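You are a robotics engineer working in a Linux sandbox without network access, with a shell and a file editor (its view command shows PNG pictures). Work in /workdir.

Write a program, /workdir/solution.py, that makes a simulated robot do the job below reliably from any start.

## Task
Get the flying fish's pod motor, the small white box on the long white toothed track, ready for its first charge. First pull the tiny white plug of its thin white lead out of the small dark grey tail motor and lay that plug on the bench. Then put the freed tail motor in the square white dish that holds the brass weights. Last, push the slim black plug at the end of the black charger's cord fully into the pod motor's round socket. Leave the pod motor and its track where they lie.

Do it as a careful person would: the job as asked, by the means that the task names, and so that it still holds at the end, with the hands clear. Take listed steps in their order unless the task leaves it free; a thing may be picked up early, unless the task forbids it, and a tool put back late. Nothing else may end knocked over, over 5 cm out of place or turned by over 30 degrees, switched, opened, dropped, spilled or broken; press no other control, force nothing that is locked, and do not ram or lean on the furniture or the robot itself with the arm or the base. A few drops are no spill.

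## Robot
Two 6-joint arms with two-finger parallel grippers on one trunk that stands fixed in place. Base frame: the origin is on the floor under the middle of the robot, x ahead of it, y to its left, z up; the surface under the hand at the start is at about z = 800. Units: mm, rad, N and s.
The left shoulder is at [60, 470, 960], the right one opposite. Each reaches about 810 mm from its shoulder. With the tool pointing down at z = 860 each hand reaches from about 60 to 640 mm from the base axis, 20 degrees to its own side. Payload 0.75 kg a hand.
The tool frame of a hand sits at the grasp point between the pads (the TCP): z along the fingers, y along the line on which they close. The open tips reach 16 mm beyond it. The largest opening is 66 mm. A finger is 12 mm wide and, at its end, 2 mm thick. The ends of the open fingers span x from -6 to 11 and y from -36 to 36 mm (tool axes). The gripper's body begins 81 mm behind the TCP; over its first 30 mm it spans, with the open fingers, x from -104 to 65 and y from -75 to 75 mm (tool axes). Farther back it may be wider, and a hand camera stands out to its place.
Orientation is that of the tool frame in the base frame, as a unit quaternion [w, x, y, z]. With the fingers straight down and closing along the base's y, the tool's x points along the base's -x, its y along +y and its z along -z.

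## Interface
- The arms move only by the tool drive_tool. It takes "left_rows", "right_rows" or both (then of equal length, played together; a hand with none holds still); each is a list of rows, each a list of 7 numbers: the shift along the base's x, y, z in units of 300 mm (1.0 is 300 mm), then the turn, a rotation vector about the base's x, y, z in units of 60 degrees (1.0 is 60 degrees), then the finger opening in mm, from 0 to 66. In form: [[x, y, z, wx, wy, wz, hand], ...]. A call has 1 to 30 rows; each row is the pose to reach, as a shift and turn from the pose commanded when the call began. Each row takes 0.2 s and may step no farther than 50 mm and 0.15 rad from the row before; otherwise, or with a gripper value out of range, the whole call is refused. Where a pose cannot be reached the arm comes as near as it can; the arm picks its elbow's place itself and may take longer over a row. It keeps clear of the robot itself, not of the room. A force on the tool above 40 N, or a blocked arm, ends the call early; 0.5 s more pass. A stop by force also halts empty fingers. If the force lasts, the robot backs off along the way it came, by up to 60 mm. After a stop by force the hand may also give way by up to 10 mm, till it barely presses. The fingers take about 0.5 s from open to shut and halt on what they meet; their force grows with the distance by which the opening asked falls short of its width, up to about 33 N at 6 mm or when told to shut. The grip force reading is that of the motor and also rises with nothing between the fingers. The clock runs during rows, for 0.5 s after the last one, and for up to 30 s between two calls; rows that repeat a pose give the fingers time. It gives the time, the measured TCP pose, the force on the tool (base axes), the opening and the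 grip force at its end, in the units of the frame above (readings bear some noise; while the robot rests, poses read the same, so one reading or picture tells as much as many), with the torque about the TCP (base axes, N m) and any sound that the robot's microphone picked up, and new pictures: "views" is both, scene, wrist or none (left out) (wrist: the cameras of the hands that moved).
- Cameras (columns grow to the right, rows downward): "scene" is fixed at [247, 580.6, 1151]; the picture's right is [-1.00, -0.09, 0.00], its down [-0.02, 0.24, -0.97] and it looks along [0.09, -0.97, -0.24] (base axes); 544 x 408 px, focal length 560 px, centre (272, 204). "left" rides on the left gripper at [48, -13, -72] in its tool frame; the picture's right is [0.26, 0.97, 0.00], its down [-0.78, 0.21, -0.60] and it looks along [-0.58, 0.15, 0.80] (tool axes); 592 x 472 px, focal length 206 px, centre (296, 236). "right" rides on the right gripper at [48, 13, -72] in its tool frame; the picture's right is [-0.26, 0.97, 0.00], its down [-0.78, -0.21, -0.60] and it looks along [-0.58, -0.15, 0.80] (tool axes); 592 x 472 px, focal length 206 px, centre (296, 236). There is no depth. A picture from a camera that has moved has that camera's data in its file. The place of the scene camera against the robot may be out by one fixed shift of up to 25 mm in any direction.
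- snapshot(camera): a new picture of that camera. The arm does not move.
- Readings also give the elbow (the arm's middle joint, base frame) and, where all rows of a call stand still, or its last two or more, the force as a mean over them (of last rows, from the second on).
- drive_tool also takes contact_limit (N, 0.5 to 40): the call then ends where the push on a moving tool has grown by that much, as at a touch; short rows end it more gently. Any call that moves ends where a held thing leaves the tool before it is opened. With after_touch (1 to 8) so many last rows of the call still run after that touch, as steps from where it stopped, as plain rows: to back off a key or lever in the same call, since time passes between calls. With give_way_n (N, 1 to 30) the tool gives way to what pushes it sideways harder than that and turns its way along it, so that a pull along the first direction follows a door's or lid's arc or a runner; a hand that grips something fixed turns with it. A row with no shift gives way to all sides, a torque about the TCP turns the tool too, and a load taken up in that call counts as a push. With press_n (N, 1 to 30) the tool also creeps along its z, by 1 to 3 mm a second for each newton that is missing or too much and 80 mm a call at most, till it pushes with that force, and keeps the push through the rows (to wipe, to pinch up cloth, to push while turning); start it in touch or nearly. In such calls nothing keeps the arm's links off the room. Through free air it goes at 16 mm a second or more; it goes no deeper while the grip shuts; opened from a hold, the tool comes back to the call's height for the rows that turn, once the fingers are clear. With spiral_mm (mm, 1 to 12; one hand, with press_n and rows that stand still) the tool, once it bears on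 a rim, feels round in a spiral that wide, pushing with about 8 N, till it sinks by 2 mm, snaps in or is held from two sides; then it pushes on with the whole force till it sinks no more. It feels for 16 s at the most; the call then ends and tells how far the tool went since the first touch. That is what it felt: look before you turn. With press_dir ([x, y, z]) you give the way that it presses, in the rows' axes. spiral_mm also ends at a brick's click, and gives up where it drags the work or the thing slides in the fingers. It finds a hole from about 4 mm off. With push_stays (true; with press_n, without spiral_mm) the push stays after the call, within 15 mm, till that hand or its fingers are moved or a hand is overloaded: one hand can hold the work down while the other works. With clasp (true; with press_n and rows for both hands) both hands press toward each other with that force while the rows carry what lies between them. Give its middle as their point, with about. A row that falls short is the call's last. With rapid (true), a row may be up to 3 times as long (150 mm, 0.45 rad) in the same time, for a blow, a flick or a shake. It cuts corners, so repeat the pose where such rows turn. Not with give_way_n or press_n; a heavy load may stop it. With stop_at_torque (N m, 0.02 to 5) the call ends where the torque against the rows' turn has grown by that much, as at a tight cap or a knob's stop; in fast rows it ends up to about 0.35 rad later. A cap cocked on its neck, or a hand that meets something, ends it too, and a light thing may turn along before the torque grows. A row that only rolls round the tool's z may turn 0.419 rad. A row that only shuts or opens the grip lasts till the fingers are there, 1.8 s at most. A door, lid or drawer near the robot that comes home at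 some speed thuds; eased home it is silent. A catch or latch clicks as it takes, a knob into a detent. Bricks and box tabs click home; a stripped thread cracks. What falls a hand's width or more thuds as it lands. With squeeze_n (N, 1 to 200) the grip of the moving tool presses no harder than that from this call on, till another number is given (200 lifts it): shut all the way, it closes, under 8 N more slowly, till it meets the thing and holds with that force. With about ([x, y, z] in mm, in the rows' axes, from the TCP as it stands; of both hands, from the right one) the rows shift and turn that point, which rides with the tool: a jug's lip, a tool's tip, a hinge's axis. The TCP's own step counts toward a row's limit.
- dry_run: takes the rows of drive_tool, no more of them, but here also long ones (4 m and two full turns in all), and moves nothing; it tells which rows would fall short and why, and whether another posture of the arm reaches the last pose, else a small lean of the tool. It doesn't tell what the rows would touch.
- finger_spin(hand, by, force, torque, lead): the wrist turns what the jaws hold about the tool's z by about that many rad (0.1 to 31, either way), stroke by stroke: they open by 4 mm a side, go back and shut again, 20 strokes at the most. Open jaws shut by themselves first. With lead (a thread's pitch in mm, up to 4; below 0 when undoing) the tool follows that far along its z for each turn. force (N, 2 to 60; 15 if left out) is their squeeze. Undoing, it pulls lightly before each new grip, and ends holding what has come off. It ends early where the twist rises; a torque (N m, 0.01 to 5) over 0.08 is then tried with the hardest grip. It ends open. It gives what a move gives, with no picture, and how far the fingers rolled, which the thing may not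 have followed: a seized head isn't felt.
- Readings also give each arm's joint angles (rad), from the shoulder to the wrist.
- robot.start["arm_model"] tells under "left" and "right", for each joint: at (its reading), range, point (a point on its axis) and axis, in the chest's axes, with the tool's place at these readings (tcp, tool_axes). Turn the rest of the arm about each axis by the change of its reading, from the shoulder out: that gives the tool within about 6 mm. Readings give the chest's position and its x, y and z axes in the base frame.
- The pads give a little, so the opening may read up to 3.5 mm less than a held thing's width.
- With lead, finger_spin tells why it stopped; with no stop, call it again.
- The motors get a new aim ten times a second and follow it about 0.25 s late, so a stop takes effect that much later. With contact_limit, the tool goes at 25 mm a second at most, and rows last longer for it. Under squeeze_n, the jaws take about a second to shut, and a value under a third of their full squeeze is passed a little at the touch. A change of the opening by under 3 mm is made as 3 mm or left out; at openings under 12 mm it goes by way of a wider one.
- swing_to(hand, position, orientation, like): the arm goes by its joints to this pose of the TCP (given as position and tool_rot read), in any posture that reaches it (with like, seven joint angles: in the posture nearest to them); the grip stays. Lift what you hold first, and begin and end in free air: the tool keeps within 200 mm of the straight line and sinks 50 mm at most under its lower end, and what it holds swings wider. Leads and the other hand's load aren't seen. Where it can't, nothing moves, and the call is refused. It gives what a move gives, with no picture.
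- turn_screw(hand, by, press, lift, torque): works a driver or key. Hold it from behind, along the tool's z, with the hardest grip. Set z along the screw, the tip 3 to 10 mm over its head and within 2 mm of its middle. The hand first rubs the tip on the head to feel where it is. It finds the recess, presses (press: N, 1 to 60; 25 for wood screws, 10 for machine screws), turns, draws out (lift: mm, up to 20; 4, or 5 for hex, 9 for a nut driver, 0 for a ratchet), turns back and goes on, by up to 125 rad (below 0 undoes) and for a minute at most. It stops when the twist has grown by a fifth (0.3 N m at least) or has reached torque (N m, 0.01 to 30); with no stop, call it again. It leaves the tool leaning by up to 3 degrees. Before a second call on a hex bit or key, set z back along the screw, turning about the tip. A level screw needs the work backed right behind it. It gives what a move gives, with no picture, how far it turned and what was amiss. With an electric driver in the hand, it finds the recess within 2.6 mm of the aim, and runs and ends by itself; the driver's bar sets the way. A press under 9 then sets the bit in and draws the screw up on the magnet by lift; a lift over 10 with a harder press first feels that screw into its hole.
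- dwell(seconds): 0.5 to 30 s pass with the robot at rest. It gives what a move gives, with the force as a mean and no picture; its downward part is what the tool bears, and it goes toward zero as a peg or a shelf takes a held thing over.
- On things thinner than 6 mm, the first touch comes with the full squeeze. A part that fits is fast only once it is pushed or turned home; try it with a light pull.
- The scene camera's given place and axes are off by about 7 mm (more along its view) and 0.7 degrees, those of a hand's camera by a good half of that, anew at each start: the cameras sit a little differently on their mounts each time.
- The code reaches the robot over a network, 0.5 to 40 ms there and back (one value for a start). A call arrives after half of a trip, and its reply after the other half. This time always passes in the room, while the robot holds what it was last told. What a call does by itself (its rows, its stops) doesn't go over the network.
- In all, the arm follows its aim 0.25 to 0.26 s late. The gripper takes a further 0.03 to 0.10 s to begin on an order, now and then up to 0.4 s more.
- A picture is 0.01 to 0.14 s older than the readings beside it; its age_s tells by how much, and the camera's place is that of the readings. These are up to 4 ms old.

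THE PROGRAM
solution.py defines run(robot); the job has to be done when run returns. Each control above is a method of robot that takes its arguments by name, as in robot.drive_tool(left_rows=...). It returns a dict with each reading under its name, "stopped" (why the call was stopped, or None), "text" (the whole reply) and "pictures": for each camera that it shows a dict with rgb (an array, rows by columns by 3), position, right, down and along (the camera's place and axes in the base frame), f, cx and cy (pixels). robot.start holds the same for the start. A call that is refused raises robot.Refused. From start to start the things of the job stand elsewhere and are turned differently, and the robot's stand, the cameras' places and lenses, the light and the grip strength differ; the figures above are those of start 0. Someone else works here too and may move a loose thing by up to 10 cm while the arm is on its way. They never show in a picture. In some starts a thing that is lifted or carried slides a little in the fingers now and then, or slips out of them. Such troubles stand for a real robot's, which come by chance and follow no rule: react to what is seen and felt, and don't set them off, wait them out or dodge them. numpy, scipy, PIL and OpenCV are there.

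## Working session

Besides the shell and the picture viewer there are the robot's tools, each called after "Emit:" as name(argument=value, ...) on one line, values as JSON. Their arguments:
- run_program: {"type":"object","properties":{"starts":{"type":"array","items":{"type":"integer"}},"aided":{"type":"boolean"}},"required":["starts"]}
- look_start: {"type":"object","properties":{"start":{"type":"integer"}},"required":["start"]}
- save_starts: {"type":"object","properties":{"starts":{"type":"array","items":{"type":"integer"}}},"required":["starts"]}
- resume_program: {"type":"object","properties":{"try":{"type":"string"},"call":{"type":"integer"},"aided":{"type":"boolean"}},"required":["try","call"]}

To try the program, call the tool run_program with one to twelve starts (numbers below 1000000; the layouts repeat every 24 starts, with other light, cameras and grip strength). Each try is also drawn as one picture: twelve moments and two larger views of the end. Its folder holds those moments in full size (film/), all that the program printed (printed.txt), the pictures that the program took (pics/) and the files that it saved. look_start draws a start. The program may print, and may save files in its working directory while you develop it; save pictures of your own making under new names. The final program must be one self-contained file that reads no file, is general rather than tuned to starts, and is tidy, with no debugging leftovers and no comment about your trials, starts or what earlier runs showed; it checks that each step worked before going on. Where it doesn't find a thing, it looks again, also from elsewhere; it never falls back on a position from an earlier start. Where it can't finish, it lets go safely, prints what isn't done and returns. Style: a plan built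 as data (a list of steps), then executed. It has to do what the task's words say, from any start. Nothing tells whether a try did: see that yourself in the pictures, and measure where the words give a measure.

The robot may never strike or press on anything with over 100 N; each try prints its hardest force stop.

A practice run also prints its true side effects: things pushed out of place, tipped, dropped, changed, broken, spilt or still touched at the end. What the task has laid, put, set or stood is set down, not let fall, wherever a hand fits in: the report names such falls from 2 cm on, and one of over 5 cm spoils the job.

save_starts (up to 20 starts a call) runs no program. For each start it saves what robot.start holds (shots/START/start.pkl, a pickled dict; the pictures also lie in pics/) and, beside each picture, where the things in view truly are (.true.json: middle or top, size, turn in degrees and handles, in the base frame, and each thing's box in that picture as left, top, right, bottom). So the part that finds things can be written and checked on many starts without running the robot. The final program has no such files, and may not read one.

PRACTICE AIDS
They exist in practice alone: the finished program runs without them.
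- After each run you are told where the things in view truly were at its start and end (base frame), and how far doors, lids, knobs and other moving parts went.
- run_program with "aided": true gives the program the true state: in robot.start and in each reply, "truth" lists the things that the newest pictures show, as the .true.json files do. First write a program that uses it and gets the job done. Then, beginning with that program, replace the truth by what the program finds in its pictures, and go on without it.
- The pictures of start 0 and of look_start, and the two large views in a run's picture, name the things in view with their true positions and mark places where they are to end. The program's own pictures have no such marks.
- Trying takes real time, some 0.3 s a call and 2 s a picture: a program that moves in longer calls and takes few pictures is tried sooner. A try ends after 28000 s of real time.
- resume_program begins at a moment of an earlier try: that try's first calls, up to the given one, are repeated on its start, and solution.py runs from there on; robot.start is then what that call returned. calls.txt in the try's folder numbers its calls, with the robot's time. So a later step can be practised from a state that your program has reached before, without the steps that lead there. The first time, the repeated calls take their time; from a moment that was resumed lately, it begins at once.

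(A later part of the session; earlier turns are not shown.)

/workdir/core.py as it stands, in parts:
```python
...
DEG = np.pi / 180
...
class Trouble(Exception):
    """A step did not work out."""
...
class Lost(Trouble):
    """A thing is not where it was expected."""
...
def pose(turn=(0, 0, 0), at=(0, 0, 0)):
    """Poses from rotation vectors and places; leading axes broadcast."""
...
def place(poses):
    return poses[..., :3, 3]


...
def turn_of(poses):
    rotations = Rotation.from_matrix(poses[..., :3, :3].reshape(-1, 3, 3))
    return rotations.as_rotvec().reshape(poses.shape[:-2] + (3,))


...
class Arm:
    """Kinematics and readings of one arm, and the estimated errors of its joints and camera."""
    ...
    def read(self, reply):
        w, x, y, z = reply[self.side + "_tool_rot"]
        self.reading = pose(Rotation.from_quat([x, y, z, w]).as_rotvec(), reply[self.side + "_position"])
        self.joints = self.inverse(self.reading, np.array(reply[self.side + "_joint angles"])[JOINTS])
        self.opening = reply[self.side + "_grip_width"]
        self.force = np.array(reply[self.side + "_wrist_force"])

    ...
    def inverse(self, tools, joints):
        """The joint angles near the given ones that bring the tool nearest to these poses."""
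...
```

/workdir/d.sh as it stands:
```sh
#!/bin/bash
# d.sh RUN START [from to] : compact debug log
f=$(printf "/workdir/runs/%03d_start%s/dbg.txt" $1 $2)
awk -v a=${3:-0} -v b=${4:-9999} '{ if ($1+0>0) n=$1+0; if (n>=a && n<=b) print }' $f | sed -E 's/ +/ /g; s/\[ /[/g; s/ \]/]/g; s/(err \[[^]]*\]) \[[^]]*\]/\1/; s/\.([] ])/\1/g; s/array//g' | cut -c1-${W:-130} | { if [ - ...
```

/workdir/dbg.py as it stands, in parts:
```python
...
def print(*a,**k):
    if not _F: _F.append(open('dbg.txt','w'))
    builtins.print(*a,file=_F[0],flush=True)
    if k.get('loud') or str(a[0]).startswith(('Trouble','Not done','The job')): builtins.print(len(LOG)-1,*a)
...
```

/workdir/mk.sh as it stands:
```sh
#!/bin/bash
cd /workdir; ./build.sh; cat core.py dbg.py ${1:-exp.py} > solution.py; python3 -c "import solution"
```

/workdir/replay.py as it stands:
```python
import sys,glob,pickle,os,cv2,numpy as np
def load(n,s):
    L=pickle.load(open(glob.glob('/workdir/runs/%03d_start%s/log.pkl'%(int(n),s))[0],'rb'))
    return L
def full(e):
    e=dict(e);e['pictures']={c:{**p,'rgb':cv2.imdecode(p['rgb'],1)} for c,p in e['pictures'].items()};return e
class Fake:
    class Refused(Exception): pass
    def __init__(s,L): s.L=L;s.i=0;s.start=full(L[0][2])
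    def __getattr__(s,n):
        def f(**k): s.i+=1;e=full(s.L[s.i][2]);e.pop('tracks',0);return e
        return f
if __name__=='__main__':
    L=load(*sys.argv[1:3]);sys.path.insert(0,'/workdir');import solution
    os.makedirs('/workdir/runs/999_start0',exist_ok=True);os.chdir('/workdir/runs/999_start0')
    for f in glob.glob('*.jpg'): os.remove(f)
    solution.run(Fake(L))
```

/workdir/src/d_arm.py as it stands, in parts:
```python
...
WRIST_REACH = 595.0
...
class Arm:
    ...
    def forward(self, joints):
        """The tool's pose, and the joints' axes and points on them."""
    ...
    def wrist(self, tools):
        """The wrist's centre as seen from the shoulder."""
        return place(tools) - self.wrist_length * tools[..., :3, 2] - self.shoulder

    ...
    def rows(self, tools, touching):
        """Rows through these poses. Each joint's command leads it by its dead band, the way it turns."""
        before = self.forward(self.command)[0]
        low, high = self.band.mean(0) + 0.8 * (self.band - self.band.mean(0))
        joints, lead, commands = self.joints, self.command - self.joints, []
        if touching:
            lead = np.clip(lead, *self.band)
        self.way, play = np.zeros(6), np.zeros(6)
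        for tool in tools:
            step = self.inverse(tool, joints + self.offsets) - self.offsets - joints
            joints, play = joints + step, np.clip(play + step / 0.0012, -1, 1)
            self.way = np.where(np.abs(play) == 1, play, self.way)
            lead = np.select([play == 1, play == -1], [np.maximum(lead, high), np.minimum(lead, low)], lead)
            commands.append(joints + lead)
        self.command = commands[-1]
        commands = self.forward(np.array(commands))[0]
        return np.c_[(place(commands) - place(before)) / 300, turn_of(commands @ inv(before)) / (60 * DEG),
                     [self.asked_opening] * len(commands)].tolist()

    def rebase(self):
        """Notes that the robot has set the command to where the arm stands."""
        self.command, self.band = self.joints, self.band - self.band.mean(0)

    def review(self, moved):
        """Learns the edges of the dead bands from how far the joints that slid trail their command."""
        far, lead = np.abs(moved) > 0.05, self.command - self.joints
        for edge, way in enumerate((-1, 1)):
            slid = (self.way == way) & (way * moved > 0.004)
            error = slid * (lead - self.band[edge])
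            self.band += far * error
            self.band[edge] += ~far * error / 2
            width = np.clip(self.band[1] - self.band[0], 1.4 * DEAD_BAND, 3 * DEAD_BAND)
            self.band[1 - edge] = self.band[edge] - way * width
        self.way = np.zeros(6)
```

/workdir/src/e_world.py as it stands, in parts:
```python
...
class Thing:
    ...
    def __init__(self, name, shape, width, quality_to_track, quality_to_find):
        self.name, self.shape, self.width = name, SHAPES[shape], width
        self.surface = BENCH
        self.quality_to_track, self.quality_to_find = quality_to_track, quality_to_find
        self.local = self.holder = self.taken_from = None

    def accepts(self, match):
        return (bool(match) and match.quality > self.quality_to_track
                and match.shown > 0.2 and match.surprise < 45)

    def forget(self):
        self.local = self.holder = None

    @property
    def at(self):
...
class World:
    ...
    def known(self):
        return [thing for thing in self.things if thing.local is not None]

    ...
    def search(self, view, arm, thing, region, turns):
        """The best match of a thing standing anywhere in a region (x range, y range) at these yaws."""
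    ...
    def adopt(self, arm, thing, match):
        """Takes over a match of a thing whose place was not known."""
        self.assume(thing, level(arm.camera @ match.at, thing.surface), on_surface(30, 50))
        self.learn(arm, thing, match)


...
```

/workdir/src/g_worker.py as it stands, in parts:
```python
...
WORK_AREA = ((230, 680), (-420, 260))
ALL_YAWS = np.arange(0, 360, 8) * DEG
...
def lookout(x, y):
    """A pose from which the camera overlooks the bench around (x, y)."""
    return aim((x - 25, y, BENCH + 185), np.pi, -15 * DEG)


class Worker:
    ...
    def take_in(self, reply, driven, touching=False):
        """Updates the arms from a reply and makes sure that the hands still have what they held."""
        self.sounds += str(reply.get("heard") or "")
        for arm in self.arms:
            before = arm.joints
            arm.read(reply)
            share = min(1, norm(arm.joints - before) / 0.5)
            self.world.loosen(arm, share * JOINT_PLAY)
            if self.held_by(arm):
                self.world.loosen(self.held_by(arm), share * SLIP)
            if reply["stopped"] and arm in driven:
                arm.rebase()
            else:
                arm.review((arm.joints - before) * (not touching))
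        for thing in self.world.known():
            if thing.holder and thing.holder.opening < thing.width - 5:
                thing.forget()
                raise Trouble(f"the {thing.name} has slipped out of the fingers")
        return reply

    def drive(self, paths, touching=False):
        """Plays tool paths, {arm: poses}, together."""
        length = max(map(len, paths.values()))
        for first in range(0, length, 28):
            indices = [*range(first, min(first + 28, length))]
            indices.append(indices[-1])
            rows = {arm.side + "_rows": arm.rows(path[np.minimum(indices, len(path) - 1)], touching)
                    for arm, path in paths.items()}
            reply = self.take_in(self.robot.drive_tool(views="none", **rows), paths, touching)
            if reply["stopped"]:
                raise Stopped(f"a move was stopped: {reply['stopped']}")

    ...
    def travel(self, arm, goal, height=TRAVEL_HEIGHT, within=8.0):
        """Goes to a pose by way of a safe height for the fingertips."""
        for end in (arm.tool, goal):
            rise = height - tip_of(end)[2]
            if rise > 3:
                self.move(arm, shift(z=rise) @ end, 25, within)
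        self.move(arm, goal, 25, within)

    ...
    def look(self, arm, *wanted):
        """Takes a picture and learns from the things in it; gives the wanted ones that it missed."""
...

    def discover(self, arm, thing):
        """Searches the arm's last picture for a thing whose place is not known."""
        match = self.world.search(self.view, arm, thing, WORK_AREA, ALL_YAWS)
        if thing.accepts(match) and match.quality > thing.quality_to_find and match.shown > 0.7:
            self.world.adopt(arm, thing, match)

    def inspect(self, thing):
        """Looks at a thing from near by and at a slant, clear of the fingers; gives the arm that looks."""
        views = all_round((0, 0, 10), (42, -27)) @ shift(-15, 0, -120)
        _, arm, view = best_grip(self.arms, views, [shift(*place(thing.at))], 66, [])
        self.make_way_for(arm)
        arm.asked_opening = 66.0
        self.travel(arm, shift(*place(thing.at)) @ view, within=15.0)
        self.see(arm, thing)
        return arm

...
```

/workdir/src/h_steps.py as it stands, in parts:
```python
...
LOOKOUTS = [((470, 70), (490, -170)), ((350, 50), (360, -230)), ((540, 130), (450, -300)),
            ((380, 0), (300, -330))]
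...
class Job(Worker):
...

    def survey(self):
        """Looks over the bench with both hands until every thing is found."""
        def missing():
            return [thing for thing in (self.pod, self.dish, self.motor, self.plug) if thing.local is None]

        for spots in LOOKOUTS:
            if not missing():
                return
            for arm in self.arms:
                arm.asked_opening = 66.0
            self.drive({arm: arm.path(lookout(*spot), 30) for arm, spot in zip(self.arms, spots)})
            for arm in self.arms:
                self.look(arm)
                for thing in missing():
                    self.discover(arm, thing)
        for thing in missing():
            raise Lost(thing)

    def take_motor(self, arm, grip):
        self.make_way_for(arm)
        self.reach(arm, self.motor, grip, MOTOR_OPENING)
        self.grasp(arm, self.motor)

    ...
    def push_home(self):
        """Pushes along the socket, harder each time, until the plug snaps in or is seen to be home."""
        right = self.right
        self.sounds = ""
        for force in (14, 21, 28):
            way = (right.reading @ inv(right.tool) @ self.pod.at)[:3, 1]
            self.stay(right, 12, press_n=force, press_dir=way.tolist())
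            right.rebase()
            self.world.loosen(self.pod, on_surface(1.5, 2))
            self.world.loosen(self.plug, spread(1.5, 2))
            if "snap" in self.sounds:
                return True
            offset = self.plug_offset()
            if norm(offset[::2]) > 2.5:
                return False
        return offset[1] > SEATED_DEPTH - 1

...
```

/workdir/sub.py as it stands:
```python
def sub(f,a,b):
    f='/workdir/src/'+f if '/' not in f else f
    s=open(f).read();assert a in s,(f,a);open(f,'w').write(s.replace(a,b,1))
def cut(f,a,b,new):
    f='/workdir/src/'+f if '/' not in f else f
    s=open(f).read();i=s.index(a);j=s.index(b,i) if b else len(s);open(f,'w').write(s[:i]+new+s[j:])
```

```bash
cd /workdir; ./d.sh 21 1 0 240 | awk '/== connect/{f=1} f'
```

```text
== connect t 256.7
150 mv l n1 t258 [424.2 95.6 894.9] err [-0.6 0.4 -0.1] F [-0 -1 -10] w 31.1
152 mv l n30 t266 [295.1 281.9 985.3] err [0.1 -0.1 0.3] F [10 -9 3] w 31.1
153 mv r n27 t272 [363.4 -233.3 890.8] err [-2.3 -4.8 -4.2] F [5 2 6] w 30.0
154 mv r n2 t273 [368.1 -228.5 841.3] err [2.3 0 -1.4] F [4 1 6] w 30.0
155 look r | char d134 q0.73 s1.00 e4.2/1.8 m1
156 mv r n4 t276 [363.2 -212.8 818.7] err [-3.1 0.5 0.5] F [-10 -6 5] w 30.0
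157 look r | char d109 q0.73 s1.00 e0.3/0.1 m0
158 mv r n5 t278 [364.7 -205.1 804.4] err [-1.5 -0.3 -0.2] F [-10 -8 8] w 30.0
159 mv r n1 t279 [365.7 -203.8 804.3] err [-0.5 1 -0.4] F [-12 -4 2] w 30.0
160 look r | char d94 q0.70 s1.00 e0.3/0.1 m0
161 mv r n1 t281 [365.6 -203.8 804.6] err [-0.3 -0.3 -0.4] F [-2 1 -9] w 30.0
162 mv r n1 t282 [366.5 -202.7 804.6] err [0.5 0.8 2.1] F [-9 -5 7] w 30.0
163 mv r n2 t283 [367.5 -202.4 804.5] err [1.5 1.1 4.5] F [9 2 11] w 29.6
164 mv r n3 t285 [367.6 -202.5 804.4] err [1.6 1 6.9] F [7 2 15] w 30.0
165 mv r n1 t286 [367.5 -202.6 804.5] err [-0 -0.1 0] F [10 2 6] w 29.6
166 fingers r 0 -> 7.4 32.7 [364.8 -202.4 804.3] F [6 1 7]
167 look r | char d94 q0.65 s0.36 e0.6/0.5 m0
168 mv r n2 t289 [362.9 -202.2 832.9] err [-1.8 0.2 -0.6] F [-2 -1 -10] w 7.4
169 mv r n6 t291 [339.2 -62.8 828.4] err [-1.1 -2.7 -5] F [-10 -11 3] w 7.4
170 mv r n1 t292 [340.4 -59.5 833.5] err [0.1 0.7 0] F [3 2 -7] w 7.4
171 look r | pod d155 q0.80 s0.64 e2.7/1.2 m2 | char d94 q0.62 s0.34 e0.1/0.6 m0
172 mv l n28 t300 [342.3 67.3 881.7] err [-3 3.9 -13.3] F [2 1 7] w 58.1
173 mv l n2 t301 [342.7 61.9 894.5] err [-2.6 -1.5 -0.5] F [2 -6 -7] w 58.1
174 mv l n2 t302 [349 62.7 865.8] err [3.6 -0.8 2.8] F [2 -1 6] w 58.1
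175 look l | pod d173 q0.93 s1.00 e2.5/0.5 m1
176 mv l n4 t304 [338.6 45.2 838.3] err [-6.6 -2.5 -0.5] F [-8 10 3] w 58.1
177 mv l n1 t305 [343.9 46.2 838.9] err [-1.3 -1.5 0.1] F [-11 10 3] w 58.1
178 look l | pod d142 q0.91 s1.00 e0.5/0.2 m0
179 mv l n4 t308 [341.5 39.7 824] err [-3.7 0.8 -1.4] F [-9 11 6] w 58.1
180 mv l n2 t309 [344 37.4 825.6] err [-1.3 -1.5 0.2] F [-11 10 4] w 58.1
181 mv l n1 t310 [343.2 41.5 822.3] err [-2 2.6 -3.1] F [2 -3 5] w 58.1
182 mv l n2 t311 [342.2 41.4 822] err [-3 2.5 -3.4] F [-7 9 2] w 58.1
183 mv l n2 t312 [346 36.9 827.1] err [0.8 -2.1 1.7] F [-11 8 4] w 58.1
184 mv l n1 t313 [346 40.1 825.7] err [0.8 1.2 0.3] F [12 -13 -7] w 58.1
185 mv l n1 t314 [344.8 39.1 825.7] err [-0.4 0.2 0.3] F [-2 4 2] w 58.1
186 look l | pod d128 q0.92 s1.00 e0.2/0.2 m0
187 fingers l 0 -> 29.2 33.0 [344.2 38.4 826.2] F [-0 2 4]
188 look l | pod d128 q0.92 s0.87 e3.9/1.9 m9
189 mv r n11 t321 [336.1 -28.5 831.9] err [-0.6 -1.4 0.7] F [-9 -12 3] w 7.4
190 mv r n1 t322 [337.1 -26.7 831.7] err [0.4 0.3 0.5] F [-8 -12 3] w 7.4
191 look r | pod d134 q0.74 s0.66 e2.0/0.1 m2 | char d94 q0.66 s0.35 e0.1/0.2 m0
192 look l | pod d127 q0.91 s0.82 e0.6/0.2 m1 | char d130 q0.57 s0.50 e1.3/2.8 m2
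 REL [2.3 -12.8 3.3] [2.5 -0 -0.2]
== enter_socket t 323.7
193 mv r n3 t326 [334.4 -20.1 828.2] err [-1.9 -0.9 -1] F [-10 -14 2] w 7.4
194 mv r n1 t326 [337.2 -18.4 829.5] err [0.9 0.9 0.3] F [-12 -12 2] w 7.4
195 look r | pod d127 q0.76 s0.67 e0.2/0.2 m0 | char d93 q0.64 s0.35 e0.2/0.4 m0
196 look l | pod d127 q0.92 s0.78 e0.3/0.2 m1 | char d125 q0.45 s0.55 e0.4/1.5 m1
 REL [1.2 -4.7 1.3] [-1.9 -0.1 0]
197 mv r n2 t330 [335.6 -17.3 825.8] err [-0.7 -1 -2.3] F [4 6 4] w 7.4
198 mv r n2 t331 [335 -17.5 825.6] err [-1.3 -1.2 -2.5] F [-8 -8 0] w 7.4
199 mv r n3 t332 [336 -17.2 826.5] err [-0.3 -1 -1.6] F [-10 -9 2] w 7.4
200 mv r n2 t334 [336.6 -16.2 828.1] err [0.3 0.1 0.1] F [-4 -4 -7] w 7.4
201 look r | pod d126 q0.78 s0.66 e0.4/0.1 m0 | char d93 q0.66 s0.33 e0.0/0.0 m0
202 look l | pod d127 q0.91 s0.77 e0.4/0.2 m1 | char d124 q0.49 s0.55 e0.5/1.2 m1
 REL [0.9 -2.2 1] [-1.1 -0 -0.2]
203 mv r n2 t337 [337.7 -16.4 828.1] err [1.3 0 0.2] F [9 12 -3] w 7.4
204 mv r n1 t338 [336 -16.8 826.6] err [-0.4 -0.4 -1.4] F [12 12 -5] w 7.4
205 mv r n1 t339 [335.8 -16.7 826.5] err [-0.6 -0.3 -1.4] F [8 10 -5] w 7.4
206 mv r n2 t340 [335.5 -16.7 827] err [-0.9 -0.3 -0.9] F [-2 -2 -10] w 7.4
207 mv r n1 t341 [335.1 -16.3 828] err [-1.3 0.1 0.1] F [-2 -2 -9] w 7.4
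208 mv r n1 t342 [336.9 -15.2 828.9] err [0.5 1.1 0.9] F [1 1 -7] w 7.4
209 mv r n2 t343 [336.3 -15.4 828.8] err [-0.1 1 0.9] F [9 13 -8] w 7.4
210 look r | pod d127 q0.77 s0.65 e0.4/0.1 m0 | char d93 q0.66 s0.38 e0.2/0.5 m0
211 look l | pod d127 q0.92 s0.77 e0.3/0.1 m0 | char d124 q0.49 s0.54 e0.3/0.9 m1
 REL [-0.5 -2.6 1.3] [-0 0 -0.1]
212 mv r n1 t346 [336.6 -16.8 829] err [0.1 -0.4 1.1] F [-0 0 4] w 7.8
213 look r | pod d127 q0.78 s0.67 e0.5/0.1 m0 | char d92 q0.66 s0.38 e0.1/0.3 m0
214 look l | pod d127 q0.92 s0.78 e0.1/0.2 m0 | char d125 q0.44 s0.55 e0.4/0.3 m1
 REL [0.1 -3.3 0.5] [-0.1 0.1 -0.1]
215 mv r n10 t351 [337.8 -10.7 827.7] err [1.1 -3 -0.2] F [-12 -17 3] w 7.8
216 look r | pod d124 q0.76 s0.60 e1.5/0.2 m1 | char d92 q0.61 s0.38 e0.3/0.5 m0
217 look l | pod d128 q0.91 s0.76 e0.3/0.1 m0 | char d123 q0.40 s0.53 e0.2/0.3 m0
 REL [-0.2 2.3 -0.4] [-0.6 0 0.5]
 -> True
== push_home t 353.4
 ! 218 None ['heard: snap']
 -> True
219 fingers r 24 -> 23.7 0.1 [338 3.1 825.8] F [-8 -18 5]
220 mv r n5 t360 [338.5 2.9 834.7] err [0.5 -0.2 -16.1] F [-3 -10 -10] w 24.1
221 mv r n3 t361 [335.4 12.1 858.6] err [-2.6 9 7.8] F [6 10 -7] w 23.7
222 mv r n3 t362 [336.1 2.2 843.5] err [-1.9 -0.9 -7.3] F [1 3 4] w 23.7
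223 mv r n3 t364 [336.4 -17 869.3] err [0.2 -0.9 -4] F [11 14 -5] w 23.7
224 fingers l 58 -> 58.1 0.0 [344.4 39.2 825] F [-1 1 2]
225 mv l n5 t367 [343.4 39.3 848.2] err [-1 0.2 -1.8] F [0 -0 -10] w 58.1
226 mv l n3 t368 [344.5 55.6 878.9] err [0.7 -2.9 1.5] F [10 -12 -7] w 58.1
227 look r | pod d165 q0.74 s0.93 e1.4/0.3 m0 | char d134 q0.69 s1.00 e2.0/0.9 m0
228 look l | pod d184 q0.90 s1.00 e1.1/0.4 m0 | char d174 q0.58 s1.00 e1.9/1.0 m1
 REL [-0.4 9.9 0.1] [-0.7 -0.7 0.9]
== clear_hands t 370.2
229 mv r n2 t372 [336.7 -17.3 894.9] err [1.4 0.8 -0.1] F [-2 -2 -9] w 23.7
230 mv r n27 t378 [289 -278.1 992.9] err [-6 3.9 7.9] F [8 11 4] w 23.7
231 mv l n1 t379 [346.6 55.2 897.1] err [2.4 -1.9 2.1] F [0 -1 -9] w 58.1
232 mv l n27 t385 [288.3 275.9 989.8] err [-6.7 -6.1 4.8] F [9 -11 5] w 58.1
The job is done.
est pod motor [345 28.9 800.6] -1.3
est dish [455.7 82.1 799.8] 104.5
est tail motor [431.7 76.1 803.6] 14.7
est charger plug [337.7 -6.5 825.3] -0.4
offsets [([0.4, -0.5, 1.7, -1.3, -0.2, 3.9]), ([0.5, 0.4, -0.6, 0.8, -0.2, 2.7])] calls 233 real 274
```

```bash
cd /workdir; python3 - <<'E'
from core import *
from replay import load,full
np.set_printoptions(precision=0,suppress=True,linewidth=220)
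for run,st_ in (('21','0'),('21','1')):
  L=load(run,st_);st=full(L[0][2])
  for side in ('right','left'):
    a=Arm(side,st);cmd=a.reading.copy();q0=a.joints.copy();E=[];D=[]
    for i,(n,kw,e) in enumerate(L[1:],1):
        rows=kw.get(side+'_rows')
        if rows is None: continue
        if 'press_n' in kw: break
        r=np.array(rows[-1]);new=pose(r[3:6]*60*DEG)@pose(turn_of(cmd));new[:3,3]=place(cmd)+r[:3]*300;cmd=new
        a.read(e);E.append(a.inverse(cmd,a.joints)-a.joints);D.append(a.joints-q0);q0=a.joints.copy()
    E=np.array(E)*1e3;D=np.array(D)
    print(side,'low',np.array([np.median(E[D[:,j]<-.006,j]) for j in range(6)]),'high',np.array([np.median(E[D[:,j]>.006,j]) for j in range(6)]),'sd',np.array([np.std(E[D[:,j]>.006,j]) for j in range(6)]))
E
```

```text
right low [ -7. -28. -26.   8.   6. -12.] high [ -0.  12. -17.  12.  19.  -6.] sd [ 3. 28. 32. 11. 11. 13.]
left low [  1. -39.  18.  24. -58. -23.] high [ -1.   3.  20.  26. -53. -19.] sd [ 5.  8. 14. 21.  8. 27.]
right low [ -7. -23. -18.  21.   1. -22.] high [ -2.  14.  -5.  28.   8. -27.] sd [ 3.  6.  9. 14.  8. 17.]
left low [ -9. -24.  -8.  42. -12. -48.] high [ -6.  17.   4.  49.  -9. -41.] sd [ 7.  4.  6. 16.  8. 17.]
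```

```bash
cd /workdir; python3 - <<'E'
from sub import *
cut('d_arm.py','    def rebase(self)','    def review(','')
sub('g_worker.py','arm.rebase()','arm.command = arm.joints')
sub('h_steps.py','            right.rebase()\n','            right.command = right.joints\n')
sub('d_arm.py','''        """Rows through these poses. Each joint's command leads it by its dead band, the way it turns."""
''','''        """Rows through these poses, and the last joint command.

        Each joint's command leads it by its dead band, the way it turns. A hand that may be
        touching something does not keep up an earlier push.
        """
''')
sub('d_arm.py','''        self.command = commands[-1]
        commands = self.forward(np.array(commands))[0]
        return np.c_[(place(commands) - place(before)) / 300, turn_of(commands @ inv(before)) / (60 * DEG),
                     [self.asked_opening] * len(commands)].tolist()
''','''        aims = self.forward(np.array(commands))[0]
        return np.c_[(place(aims) - place(before)) / 300, turn_of(aims @ inv(before)) / (60 * DEG),
                     [self.asked_opening] * len(aims)].tolist(), commands[-1]
''')
cut('g_worker.py','            rows = {arm.side','            if reply["stopped"]:\n                raise Stopped','''            plans = {arm: arm.rows(path[np.minimum(indices, len(path) - 1)], touching)
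                     for arm, path in paths.items()}
            reply = self.robot.drive_tool(
                views="none", **{arm.side + "_rows": rows for arm, (rows, _) in plans.items()})
            for arm, (_, command) in plans.items():
                arm.command = command
            self.take_in(reply, paths, touching)
''')
sub('g_worker.py','''        """Goes to a pose by way of a safe height for the fingertips."""
''','''        """Goes to a pose by way of a safe height for the fingertips."""
        if norm(arm.wrist(goal)) > WRIST_REACH + 10:
            raise Trouble(f"the place is out of the {arm.side} arm's reach")
''')
cut('g_worker.py','    def discover(','    def inspect(','''    def discover(self, arm, thing):
        """Searches the arm's last picture for a thing; a better match replaces an earlier find."""
        match = self.world.search(self.view, arm, thing, WORK_AREA, ALL_YAWS)
        if thing.accepts(match) and match.quality > thing.best_find and match.shown > 0.7:
            self.world.adopt(arm, thing, match)
            thing.best_find = match.quality

''')
sub('e_world.py','''        self.local = self.holder = self.taken_from = None
''','''        self.local = self.holder = self.taken_from = None
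        self.best_find = quality_to_find
''')
sub('e_world.py','''        self.local = self.holder = None
''','''        self.local = self.holder = None
        self.best_find = self.quality_to_find
''')
cut('h_steps.py','    def survey(self)','    def take_motor(','''    def survey(self):
        """Looks over the bench with both hands, from two places or more, for things that are not known."""
        wanted = [thing for thing in self.world.things if thing.local is None]
        for count, spots in enumerate(LOOKOUTS):
            if count >= 2:
                wanted = [thing for thing in wanted if thing.local is None]
            if not wanted:
                return
            for arm in self.arms:
                arm.asked_opening = 66.0
            self.drive({arm: arm.path(lookout(*spot), 30) for arm, spot in zip(self.arms, spots)})
            for arm in self.arms:
                self.look(arm)
                for thing in wanted:
                    self.discover(arm, thing)
        for thing in wanted:
            if thing.local is None:
                raise Lost(thing)

''')
E
./mk.sh
```

```text
(no output)
```

Emit:
run_program(starts=[2,3,4,5,6,7])

```text
start 2: the program ran to its end; ended at 538 s after 328 calls; force stops 0; side effects: none; picture: runs/022_start2/film.png
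truly, at the start (base frame, mm): tail motor middle [540.0, -80.0, 813.0], turned 0.0 degrees; parts dish middle [540.0, 112.0, 811.0], turned -74.0 degrees; charger plug middle [420.0, -211.0, 805.0], turned 0.0 degrees; pod motor middle [404.0, 26.0, 823.0], turned 0.0 degrees; toothed track middle [400.0, 25.0, 802.0], slid to -0.0 (shut -130.0, open 140.0); brass ballast weight middle [515.0, 126.0, 811.0], turned -74.0 degrees; battery lid catch middle [543.0, 227.0, 832.0], slid to 0.0 (shut 0.0, open 7.0); brass ballast weight middle [546.0, 93.0, 811.0], turned -74.0 degrees; brass ballast weight middle [559.0, 118.0, 811.0], turned -74.0 degrees; battery lid middle [546.0, 260.0, 829.0], turned to -0.0 degrees (shut 0.0, open 105.0); dive key middle [586.0, 227.0, 829.0], slid to -0.0 (shut 0.0, open 2.0); remote power switch middle [577.0, 264.0, 831.0], slid to 0.0 (shut 0.0, open 8.0); charger cord middle [396.0, -349.0, 803.0]; remote control middle [580.0, 260.0, 814.0], turned -90.0 degrees; climb key middle [609.0, 227.0, 829.0], slid to -0.0 (shut 0.0, open 2.0); rocker arm middle [540.0, -80.0, 840.0], turned to 0.0 degrees (shut 0.0, open 35.0)
truly, at the end (base frame, mm): tail lead plug middle [485.0, -133.0, 803.0], turned 18.0 degrees; tail motor middle [518.0, 104.0, 817.0], turned 16.0 degrees; parts dish middle [543.0, 111.0, 811.0], turned -73.0 degrees; charger plug middle [404.0, -24.0, 830.0], turned -2.0 degrees; pod motor middle [416.0, 13.0, 823.0], turned -2.0 degrees; charger cord middle [393.0, -299.0, 805.0]; battery lid catch middle [543.0, 227.0, 832.0], slid to 0.0 (shut 0.0, open 7.0); battery lid middle [546.0, 260.0, 829.0], turned to -0.0 degrees (shut 0.0, open 105.0); pod power switch middle [409.0, 20.0, 843.0], slid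 to 0.0 (shut 0.0, open 6.0); rocker arm middle [518.0, 104.0, 844.0], turned to 0.0 degrees (shut 0.0, open 35.0); battery charger middle [559.0, -397.0, 815.0], turned -2.0 degrees; remote power switch middle [577.0, 264.0, 831.0], slid to 0.0 (shut 0.0, open 8.0); brass ballast weight middle [543.0, 130.0, 811.0], turned -73.0 degrees; dive key middle [586.0, 227.0, 829.0], slid to -0.0 (shut 0.0, open 2.0); toothed track middle [412.0, 11.0, 802.0], slid to -0.0 (shut -130.0, open 140.0); remote control middle [580.0, 260.0, 814.0], turned -90.0 degrees
truly, parts that move: toothed track slides from -130 (shut) to 140 (open) mm: -0 at the start, -0 to -0 on the way, -0 at the end; battery lid catch slides from 0 (shut) to 7 (open) mm: 0 at the start, 0 to 0 on the way, 0 at the end; battery lid turns from 0 (shut) to 105 (open) degrees: -0 at the start, -0 to -0 on the way, -0 at the end; dive key slides from 0 (shut) to 2 (open) mm: -0 at the start, -0 to -0 on the way, -0 at the end; remote power switch slides from 0 (shut) to 8 (open) mm: 0 at the start, 0 to 0 on the way, 0 at the end; climb key slides from 0 (shut) to 2 (open) mm: -0 at the start, -0 to -0 on the way, -0 at the end; rocker arm turns from 0 (shut) to 35 (open) degrees: 0 at the start, 0 to 0 on the way, 0 at the end; pod power switch slides from 0 (shut) to 6 (open) mm: 0 at the start, 0 to 0 on the way, 0 at the end
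235 Trouble on the way to push the charger's plug into the pod motor's socket: the charger plug has slipped out of the fingers
328 The job is done.

start 3: the program ran to its end; ended at 355 s after 202 calls; force stops 0; side effects: none; picture: runs/022_start3/film.png
truly, at the start (base frame, mm): tail motor middle [490.0, -130.0, 813.0], turned 0.0 degrees; parts dish middle [494.0, 79.0, 811.0], turned 80.0 degrees; charger plug middle [370.0, -261.0, 805.0], turned 0.0 degrees; pod motor middle [354.0, -24.0, 823.0], turned 0.0 degrees; pod power switch middle [347.0, -16.0, 843.0], slid to 0.0 (shut 0.0, open 6.0); toothed track middle [350.0, -25.0, 802.0], slid to -0.0 (shut -130.0, open 140.0); brass ballast weight middle [474.0, 83.0, 811.0], turned 80.0 degrees; rocker arm middle [490.0, -130.0, 840.0], turned to 0.0 degrees (shut 0.0, open 35.0); brass ballast weight middle [498.0, 99.0, 811.0], turned 80.0 degrees; brass ballast weight middle [510.0, 56.0, 811.0], turned 80.0 degrees; battery lid catch middle [493.0, 177.0, 832.0], slid to 0.0 (shut 0.0, open 7.0); charger cord middle [346.0, -399.0, 803.0]; battery lid middle [496.0, 210.0, 829.0], turned to -0.0 degrees (shut 0.0, open 105.0); dive key middle [536.0, 177.0, 829.0], slid to -0.0 (shut 0.0, open 2.0); tail lead middle [524.0, -111.0, 804.0]; climb key middle [559.0, 177.0, 829.0], slid to -0.0 (shut 0.0, open 2.0)
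truly, at the end (base frame, mm): tail lead plug middle [479.0, -139.0, 803.0], turned 10.0 degrees; tail motor middle [473.0, 79.0, 817.0], turned -10.0 degrees; parts dish middle [497.0, 75.0, 811.0], turned 80.0 degrees; charger plug middle [341.0, -62.0, 830.0], turned -6.0 degrees; pod motor middle [355.0, -26.0, 823.0], turned -6.0 degrees; charger cord middle [342.0, -357.0, 805.0]; battery lid middle [496.0, 210.0, 829.0], turned to -0.0 degrees (shut 0.0, open 105.0); battery lid catch middle [493.0, 177.0, 832.0], slid to 0.0 (shut 0.0, open 7.0); pod power switch middle [349.0, -18.0, 843.0], slid to 0.0 (shut 0.0, open 6.0); rocker arm middle [473.0, 79.0, 844.0], turned to 0.0 degrees (shut 0.0, open 35.0); remote control middle [530.0, 210.0, 814.0], turned -90.0 degrees; dive key middle [536.0, 177.0, 829.0], slid to -0.0 (shut 0.0, open 2.0); toothed track middle [351.0, -27.0, 802.0], slid to 0.0 (shut -130.0, open 140.0); brass ballast weight middle [501.0, 95.0, 811.0], turned 80.0 degrees; tail lead middle [523.0, -104.0, 803.0]; brass ballast weight middle [498.0, 71.0, 811.0], turned 80.0 degrees
truly, parts that move: pod power switch slides from 0 (shut) to 6 (open) mm: 0 at the start, 0 to 0 on the way, 0 at the end; toothed track slides from -130 (shut) to 140 (open) mm: -0 at the start, -0 to -0 on the way, 0 at the end; rocker arm turns from 0 (shut) to 35 (open) degrees: 0 at the start, 0 to 0 on the way, 0 at the end; battery lid catch slides from 0 (shut) to 7 (open) mm: 0 at the start, 0 to 0 on the way, 0 at the end; battery lid turns from 0 (shut) to 105 (open) degrees: -0 at the start, -0 to -0 on the way, -0 at the end; dive key slides from 0 (shut) to 2 (open) mm: -0 at the start, -0 to -0 on the way, -0 at the end; climb key slides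 from 0 (shut) to 2 (open) mm: -0 at the start, -0 to -0 on the way, -0 at the end; remote power switch slides from 0 (shut) to 8 (open) mm: 0 at the start, 0 to 0 on the way, 0 at the end
202 The job is done.

start 4: the program ran to its end; ended at 385 s after 224 calls; force stops 0; side effects: none; picture: runs/022_start4/film.png
truly, at the start (base frame, mm): tail motor middle [490.0, -80.0, 813.0], turned 0.0 degrees; parts dish middle [460.0, 104.0, 811.0], turned 52.0 degrees; charger plug middle [370.0, -211.0, 805.0], turned 0.0 degrees; pod motor middle [354.0, 26.0, 823.0], turned 0.0 degrees; charger cord middle [346.0, -349.0, 803.0]; brass ballast weight middle [444.0, 116.0, 811.0], turned 52.0 degrees; toothed track middle [350.0, 25.0, 802.0], slid to -0.0 (shut -130.0, open 140.0); brass ballast weight middle [464.0, 76.0, 811.0], turned 52.0 degrees; brass ballast weight middle [472.0, 120.0, 811.0], turned 52.0 degrees; battery lid catch middle [493.0, 227.0, 832.0], slid to 0.0 (shut 0.0, open 7.0); battery charger middle [509.0, -397.0, 815.0], turned -2.0 degrees; rocker arm middle [490.0, -80.0, 840.0], turned to -0.0 degrees (shut 0.0, open 35.0); battery lid middle [496.0, 260.0, 829.0], turned to -0.0 degrees (shut 0.0, open 105.0); dive key middle [536.0, 227.0, 829.0], slid to -0.0 (shut 0.0, open 2.0); climb key middle [559.0, 227.0, 829.0], slid to -0.0 (shut 0.0, open 2.0); remote control middle [530.0, 260.0, 814.0], turned -90.0 degrees
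truly, at the end (base frame, mm): tail lead plug middle [488.0, -127.0, 803.0], turned 12.0 degrees; tail motor middle [481.0, 86.0, 817.0], turned -37.0 degrees; parts dish middle [461.0, 103.0, 811.0], turned 53.0 degrees; charger plug middle [347.0, -12.0, 830.0], turned -2.0 degrees; pod motor middle [359.0, 25.0, 823.0], turned -2.0 degrees; charger cord middle [345.0, -305.0, 805.0]; battery lid middle [496.0, 260.0, 829.0], turned to -0.0 degrees (shut 0.0, open 105.0); battery lid catch middle [493.0, 227.0, 832.0], slid to 0.0 (shut 0.0, open 7.0); brass ballast weight middle [445.0, 115.0, 811.0], turned 53.0 degrees; pod power switch middle [352.0, 32.0, 843.0], slid to 0.0 (shut 0.0, open 6.0); battery charger middle [509.0, -397.0, 815.0], turned -2.0 degrees; remote control middle [530.0, 260.0, 814.0], turned -90.0 degrees; brass ballast weight middle [472.0, 120.0, 811.0], turned 53.0 degrees; rocker arm middle [481.0, 86.0, 844.0], turned to 0.0 degrees (shut 0.0, open 35.0); brass ballast weight middle [447.0, 88.0, 811.0], turned 54.0 degrees; toothed track middle [355.0, 24.0, 802.0], slid to 0.0 (shut -130.0, open 140.0)
truly, parts that move: toothed track slides from -130 (shut) to 140 (open) mm: -0 at the start, -0 to -0 on the way, 0 at the end; battery lid catch slides from 0 (shut) to 7 (open) mm: 0 at the start, 0 to 0 on the way, 0 at the end; rocker arm turns from 0 (shut) to 35 (open) degrees: -0 at the start, -0 to -0 on the way, 0 at the end; battery lid turns from 0 (shut) to 105 (open) degrees: -0 at the start, -0 to -0 on the way, -0 at the end; dive key slides from 0 (shut) to 2 (open) mm: -0 at the start, -0 to -0 on the way, -0 at the end; climb key slides from 0 (shut) to 2 (open) mm: -0 at the start, -0 to -0 on the way, -0 at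 the end; tail right key slides from 0 (shut) to 2 (open) mm: -0 at the start, -0 to -0 on the way, -0 at the end; remote power switch slides from 0 (shut) to 8 (open) mm: 0 at the start, 0 to 0 on the way, 0 at the end
224 The job is done.

start 5: the program ran to its end; ended at 801 s after 437 calls; force stops 0; side effects: charger cord is still touched; picture: runs/022_start5/film.png
truly, at the start (base frame, mm): tail lead plug middle [490.0, -169.0, 817.0], turned 0.0 degrees; tail motor middle [490.0, -130.0, 813.0], turned 0.0 degrees; parts dish middle [595.0, 81.0, 811.0], turned -2.0 degrees; charger plug middle [370.0, -261.0, 805.0], turned 0.0 degrees; pod motor middle [354.0, -24.0, 823.0], turned 0.0 degrees; charger cord middle [346.0, -399.0, 803.0]; battery charger middle [509.0, -447.0, 815.0], turned -2.0 degrees; toothed track middle [350.0, -25.0, 802.0], slid to -0.0 (shut -130.0, open 140.0); rocker arm middle [490.0, -130.0, 840.0], turned to 0.0 degrees (shut 0.0, open 35.0); battery lid catch middle [493.0, 177.0, 832.0], slid to 0.0 (shut 0.0, open 7.0); tail lead middle [522.0, -113.0, 804.0]; battery lid middle [496.0, 210.0, 829.0], turned to -0.0 degrees (shut 0.0, open 105.0); dive key middle [536.0, 177.0, 829.0], slid to -0.0 (shut 0.0, open 2.0); remote power switch middle [527.0, 214.0, 831.0], slid to 0.0 (shut 0.0, open 8.0); climb key middle [559.0, 177.0, 829.0], slid to -0.0 (shut 0.0, open 2.0); brass ballast weight middle [574.0, 62.0, 811.0], turned -2.0 degrees
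truly, at the end (base frame, mm): tail lead plug middle [495.0, -120.0, 803.0], turned 1.0 degrees; tail motor middle [571.0, 79.0, 817.0], turned -1.0 degrees; parts dish middle [596.0, 80.0, 811.0], turned -1.0 degrees; charger plug middle [332.0, -38.0, 830.0], turned -14.0 degrees; pod motor middle [351.0, -4.0, 823.0], turned -15.0 degrees; charger cord middle [332.0, -324.0, 805.0]; battery lid middle [496.0, 210.0, 829.0], turned to -0.0 degrees (shut 0.0, open 105.0); battery lid catch middle [493.0, 177.0, 832.0], slid to 0.0 (shut 0.0, open 7.0); remote power switch middle [527.0, 214.0, 831.0], slid to 0.0 (shut 0.0, open 8.0); tail left key middle [548.0, 253.0, 829.0], slid to -0.0 (shut 0.0, open 2.0); tail right key middle [548.0, 231.0, 829.0], slid to -0.0 (shut 0.0, open 2.0); remote control middle [530.0, 210.0, 814.0], turned -90.0 degrees; dive key middle [536.0, 177.0, 829.0], slid to -0.0 (shut 0.0, open 2.0); pod power switch middle [347.0, 5.0, 843.0], slid to 0.0 (shut 0.0, open 6.0); battery charger middle [509.0, -447.0, 815.0], turned -2.0 degrees; channel switch middle [560.0, 206.0, 831.0], slid to 8.0 (shut 0.0, open 8.0)
truly, parts that move: toothed track slides from -130 (shut) to 140 (open) mm: -0 at the start, -0 to 1.4 on the way, 1.4 at the end; rocker arm turns from 0 (shut) to 35 (open) degrees: 0 at the start, 0 to 0 on the way, 0 at the end; battery lid catch slides from 0 (shut) to 7 (open) mm: 0 at the start, 0 to 0 on the way, 0 at the end; battery lid turns from 0 (shut) to 105 (open) degrees: -0 at the start, -0 to -0 on the way, -0 at the end; dive key slides from 0 (shut) to 2 (open) mm: -0 at the start, -0 to -0 on the way, -0 at the end; remote power switch slides from 0 (shut) to 8 (open) mm: 0 at the start, 0 to 0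 on the way, 0 at the end; climb key slides from 0 (shut) to 2 (open) mm: -0 at the start, -0 to -0 on the way, -0 at the end; channel switch slides from 0 (shut) to 8 (open) mm: 8 at the start, 8 to 8 on the way, 8 at the end
92 Trouble on the way to put the tail motor in the dish: row 1 steps farther than a row can; nothing moved
115 Trouble on the way to put the tail motor in the dish: the dish is not where it was expected
136 Trouble on the way to put the tail motor in the dish: row 1 steps farther than a row can; nothing moved
266 Trouble on the way to push the charger's plug into the pod motor's socket: the result is not as it should be
308 Trouble on the way to push the charger's plug into the pod motor's socket: the pod motor is not where it was expected
359 Trouble on the way to push the charger's plug into the pod motor's socket: the place is out of the right arm's reach
395 Trouble on the way to push the charger's plug into the pod motor's socket: the place is out of the right arm's reach
429 Trouble on the way to push the charger's plug into the pod motor's socket: the right fingers stand at 20.8 mm on the charger plug
435 Not done: push the charger's plug into the pod motor's socket

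start 6: the program ran to its end; ended at 463 s after 264 calls; force stops 0; side effects: none; picture: runs/022_start6/film.png
truly, at the start (base frame, mm): tail motor middle [490.0, -130.0, 813.0], turned 0.0 degrees; parts dish middle [488.0, 77.0, 811.0], turned 174.0 degrees; charger plug middle [370.0, -261.0, 805.0], turned 0.0 degrees; pod motor middle [354.0, -24.0, 823.0], turned 0.0 degrees; toothed track middle [350.0, -25.0, 802.0], slid to -0.0 (shut -130.0, open 140.0); brass ballast weight middle [468.0, 79.0, 811.0], turned 174.0 degrees; brass ballast weight middle [486.0, 57.0, 811.0], turned 174.0 degrees; battery lid catch middle [493.0, 177.0, 832.0], slid to 0.0 (shut 0.0, open 7.0); brass ballast weight middle [510.0, 95.0, 811.0], turned 174.0 degrees; battery lid middle [496.0, 210.0, 829.0], turned to -0.0 degrees (shut 0.0, open 105.0); dive key middle [536.0, 177.0, 829.0], slid to -0.0 (shut 0.0, open 2.0); climb key middle [559.0, 177.0, 829.0], slid to -0.0 (shut 0.0, open 2.0); rocker arm middle [490.0, -130.0, 840.0], turned to 0.0 degrees (shut 0.0, open 35.0); remote control middle [530.0, 210.0, 814.0], turned -90.0 degrees; tail right key middle [548.0, 231.0, 829.0], slid to -0.0 (shut 0.0, open 2.0); tail left key middle [548.0, 253.0, 829.0], slid to -0.0 (shut 0.0, open 2.0)
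truly, at the end (base frame, mm): tail motor middle [465.0, 78.0, 817.0], turned -6.0 degrees; parts dish middle [488.0, 76.0, 811.0], turned 174.0 degrees; charger plug middle [342.0, -65.0, 830.0], turned -5.0 degrees; pod motor middle [356.0, -29.0, 823.0], turned -5.0 degrees; charger cord middle [340.0, -357.0, 805.0]; battery lid middle [496.0, 210.0, 829.0], turned to -0.0 degrees (shut 0.0, open 105.0); battery lid catch middle [493.0, 177.0, 832.0], slid to 0.0 (shut 0.0, open 7.0); pod power switch middle [349.0, -21.0, 843.0], slid to 0.0 (shut 0.0, open 6.0); rocker arm middle [465.0, 78.0, 844.0], turned to -0.0 degrees (shut 0.0, open 35.0); remote control middle [530.0, 210.0, 814.0], turned -90.0 degrees; toothed track middle [351.0, -30.0, 802.0], slid to 0.0 (shut -130.0, open 140.0); brass ballast weight middle [493.0, 78.0, 811.0], turned 174.0 degrees; brass ballast weight middle [510.0, 94.0, 811.0], turned 174.0 degrees; tail lead middle [522.0, -102.0, 803.0]; brass ballast weight middle [486.0, 56.0, 811.0], turned 174.0 degrees; instruction leaflet middle [590.0, 440.0, 800.0], its own corners [[478.0, 504.0, 800.0], [493.0, 354.0, 800.0], [702.0, 376.0, 800.0], [687.0, 526.0, 800.0]], 100% lying open
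truly, parts that move: toothed track slides from -130 (shut) to 140 (open) mm: -0 at the start, -0 to -0 on the way, 0 at the end; battery lid catch slides from 0 (shut) to 7 (open) mm: 0 at the start, 0 to 0 on the way, 0 at the end; battery lid turns from 0 (shut) to 105 (open) degrees: -0 at the start, -0 to -0 on the way, -0 at the end; dive key slides from 0 (shut) to 2 (open) mm: -0 at the start, -0 to -0 on the way, -0 at the end; climb key slides from 0 (shut) to 2 (open) mm: -0 at the start, -0 to -0 on the way, -0 at the end; rocker arm turns from 0 (shut) to 35 (open) degrees: 0 at the start, 0 to 0 on the way, -0 at the end; tail right key slides from 0 (shut) to 2 (open) mm: -0 at the start, -0 to -0 on the way, -0 at the end; tail left key slides from 0 (shut) to 2 (open) mm: -0 at the start, -0 to -0 on the way, -0 at the end
182 Trouble on the way to push the charger's plug into the pod motor's socket: the left fingers stand at 33.6 mm on the pod motor
264 The job is done.

start 7: the program ran to its end; ended at 377 s after 214 calls; force stops 0; side effects: none; picture: runs/022_start7/film.png
truly, at the start (base frame, mm): tail motor middle [490.0, -130.0, 813.0], turned 0.0 degrees; parts dish middle [457.0, 12.0, 811.0], turned 38.0 degrees; charger plug middle [370.0, -261.0, 805.0], turned 0.0 degrees; pod motor middle [354.0, -24.0, 823.0], turned 0.0 degrees; toothed track middle [350.0, -25.0, 802.0], slid to -0.0 (shut -130.0, open 140.0); brass ballast weight middle [445.0, 28.0, 811.0], turned 38.0 degrees; brass ballast weight middle [453.0, -16.0, 811.0], turned 38.0 degrees; brass ballast weight middle [473.0, 24.0, 811.0], turned 38.0 degrees; rocker arm middle [490.0, -130.0, 840.0], turned to -0.0 degrees (shut 0.0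, open 35.0); battery lid catch middle [493.0, 177.0, 832.0], slid to 0.0 (shut 0.0, open 7.0); tail lead middle [521.0, -114.0, 804.0]; battery lid middle [496.0, 210.0, 829.0], turned to -0.0 degrees (shut 0.0, open 105.0); dive key middle [536.0, 177.0, 829.0], slid to -0.0 (shut 0.0, open 2.0); climb key middle [559.0, 177.0, 829.0], slid to -0.0 (shut 0.0, open 2.0); remote power switch middle [527.0, 214.0, 831.0], slid to 0.0 (shut 0.0, open 8.0); remote control middle [530.0, 210.0, 814.0], turned -90.0 degrees
truly, at the end (base frame, mm): tail motor middle [439.0, -1.0, 817.0], turned 37.0 degrees; parts dish middle [457.0, 13.0, 811.0], turned 37.0 degrees; charger plug middle [347.0, -63.0, 830.0], turned -2.0 degrees; pod motor middle [359.0, -26.0, 823.0], turned -2.0 degrees; charger cord middle [345.0, -356.0, 805.0]; battery lid middle [496.0, 210.0, 829.0], turned to -0.0 degrees (shut 0.0, open 105.0); battery lid catch middle [493.0, 177.0, 832.0], slid to 0.0 (shut 0.0, open 7.0); remote power switch middle [527.0, 214.0, 831.0], slid to 0.0 (shut 0.0, open 8.0); pod power switch middle [352.0, -19.0, 843.0], slid to 0.0 (shut 0.0, open 6.0); remote control middle [530.0, 210.0, 814.0], turned -90.0 degrees; dive key middle [536.0, 177.0, 829.0], slid to -0.0 (shut 0.0, open 2.0); battery charger middle [509.0, -447.0, 815.0], turned -2.0 degrees; toothed track middle [355.0, -27.0, 802.0], slid to 0.1 (shut -130.0, open 140.0); climb key middle [559.0, 177.0, 829.0], slid to -0.0 (shut 0.0, open 2.0); rocker arm middle [439.0, -1.0, 844.0], turned to -0.0 degrees (shut 0.0, open 35.0); brass ballast weight middle [445.0, 29.0, 811.0], turned 37.0 degrees
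truly, parts that move: toothed track slides from -130 (shut) to 140 (open) mm: -0 at the start, -0 to 0.1 on the way, 0.1 at the end; rocker arm turns from 0 (shut) to 35 (open) degrees: -0 at the start, -0 to -0 on the way, -0 at the end; battery lid catch slides from 0 (shut) to 7 (open) mm: 0 at the start, 0 to 0 on the way, 0 at the end; battery lid turns from 0 (shut) to 105 (open) degrees: -0 at the start, -0 to -0 on the way, -0 at the end; dive key slides from 0 (shut) to 2 (open) mm: -0 at the start, -0 to -0 on the way, -0 at the end; climb key slides from 0 (shut) to 2 (open) mm: -0 at the start, -0 to -0 on the way, -0 at the end; remote power switch slides from 0 (shut) to 8 (open) mm: 0 at the start, 0 to 0 on the way, 0 at the end; pod power switch slides from 0 (shut) to 6 (open) mm: 0 at the start, 0 to 0 on the way, 0 at the end
214 The job is done.
```

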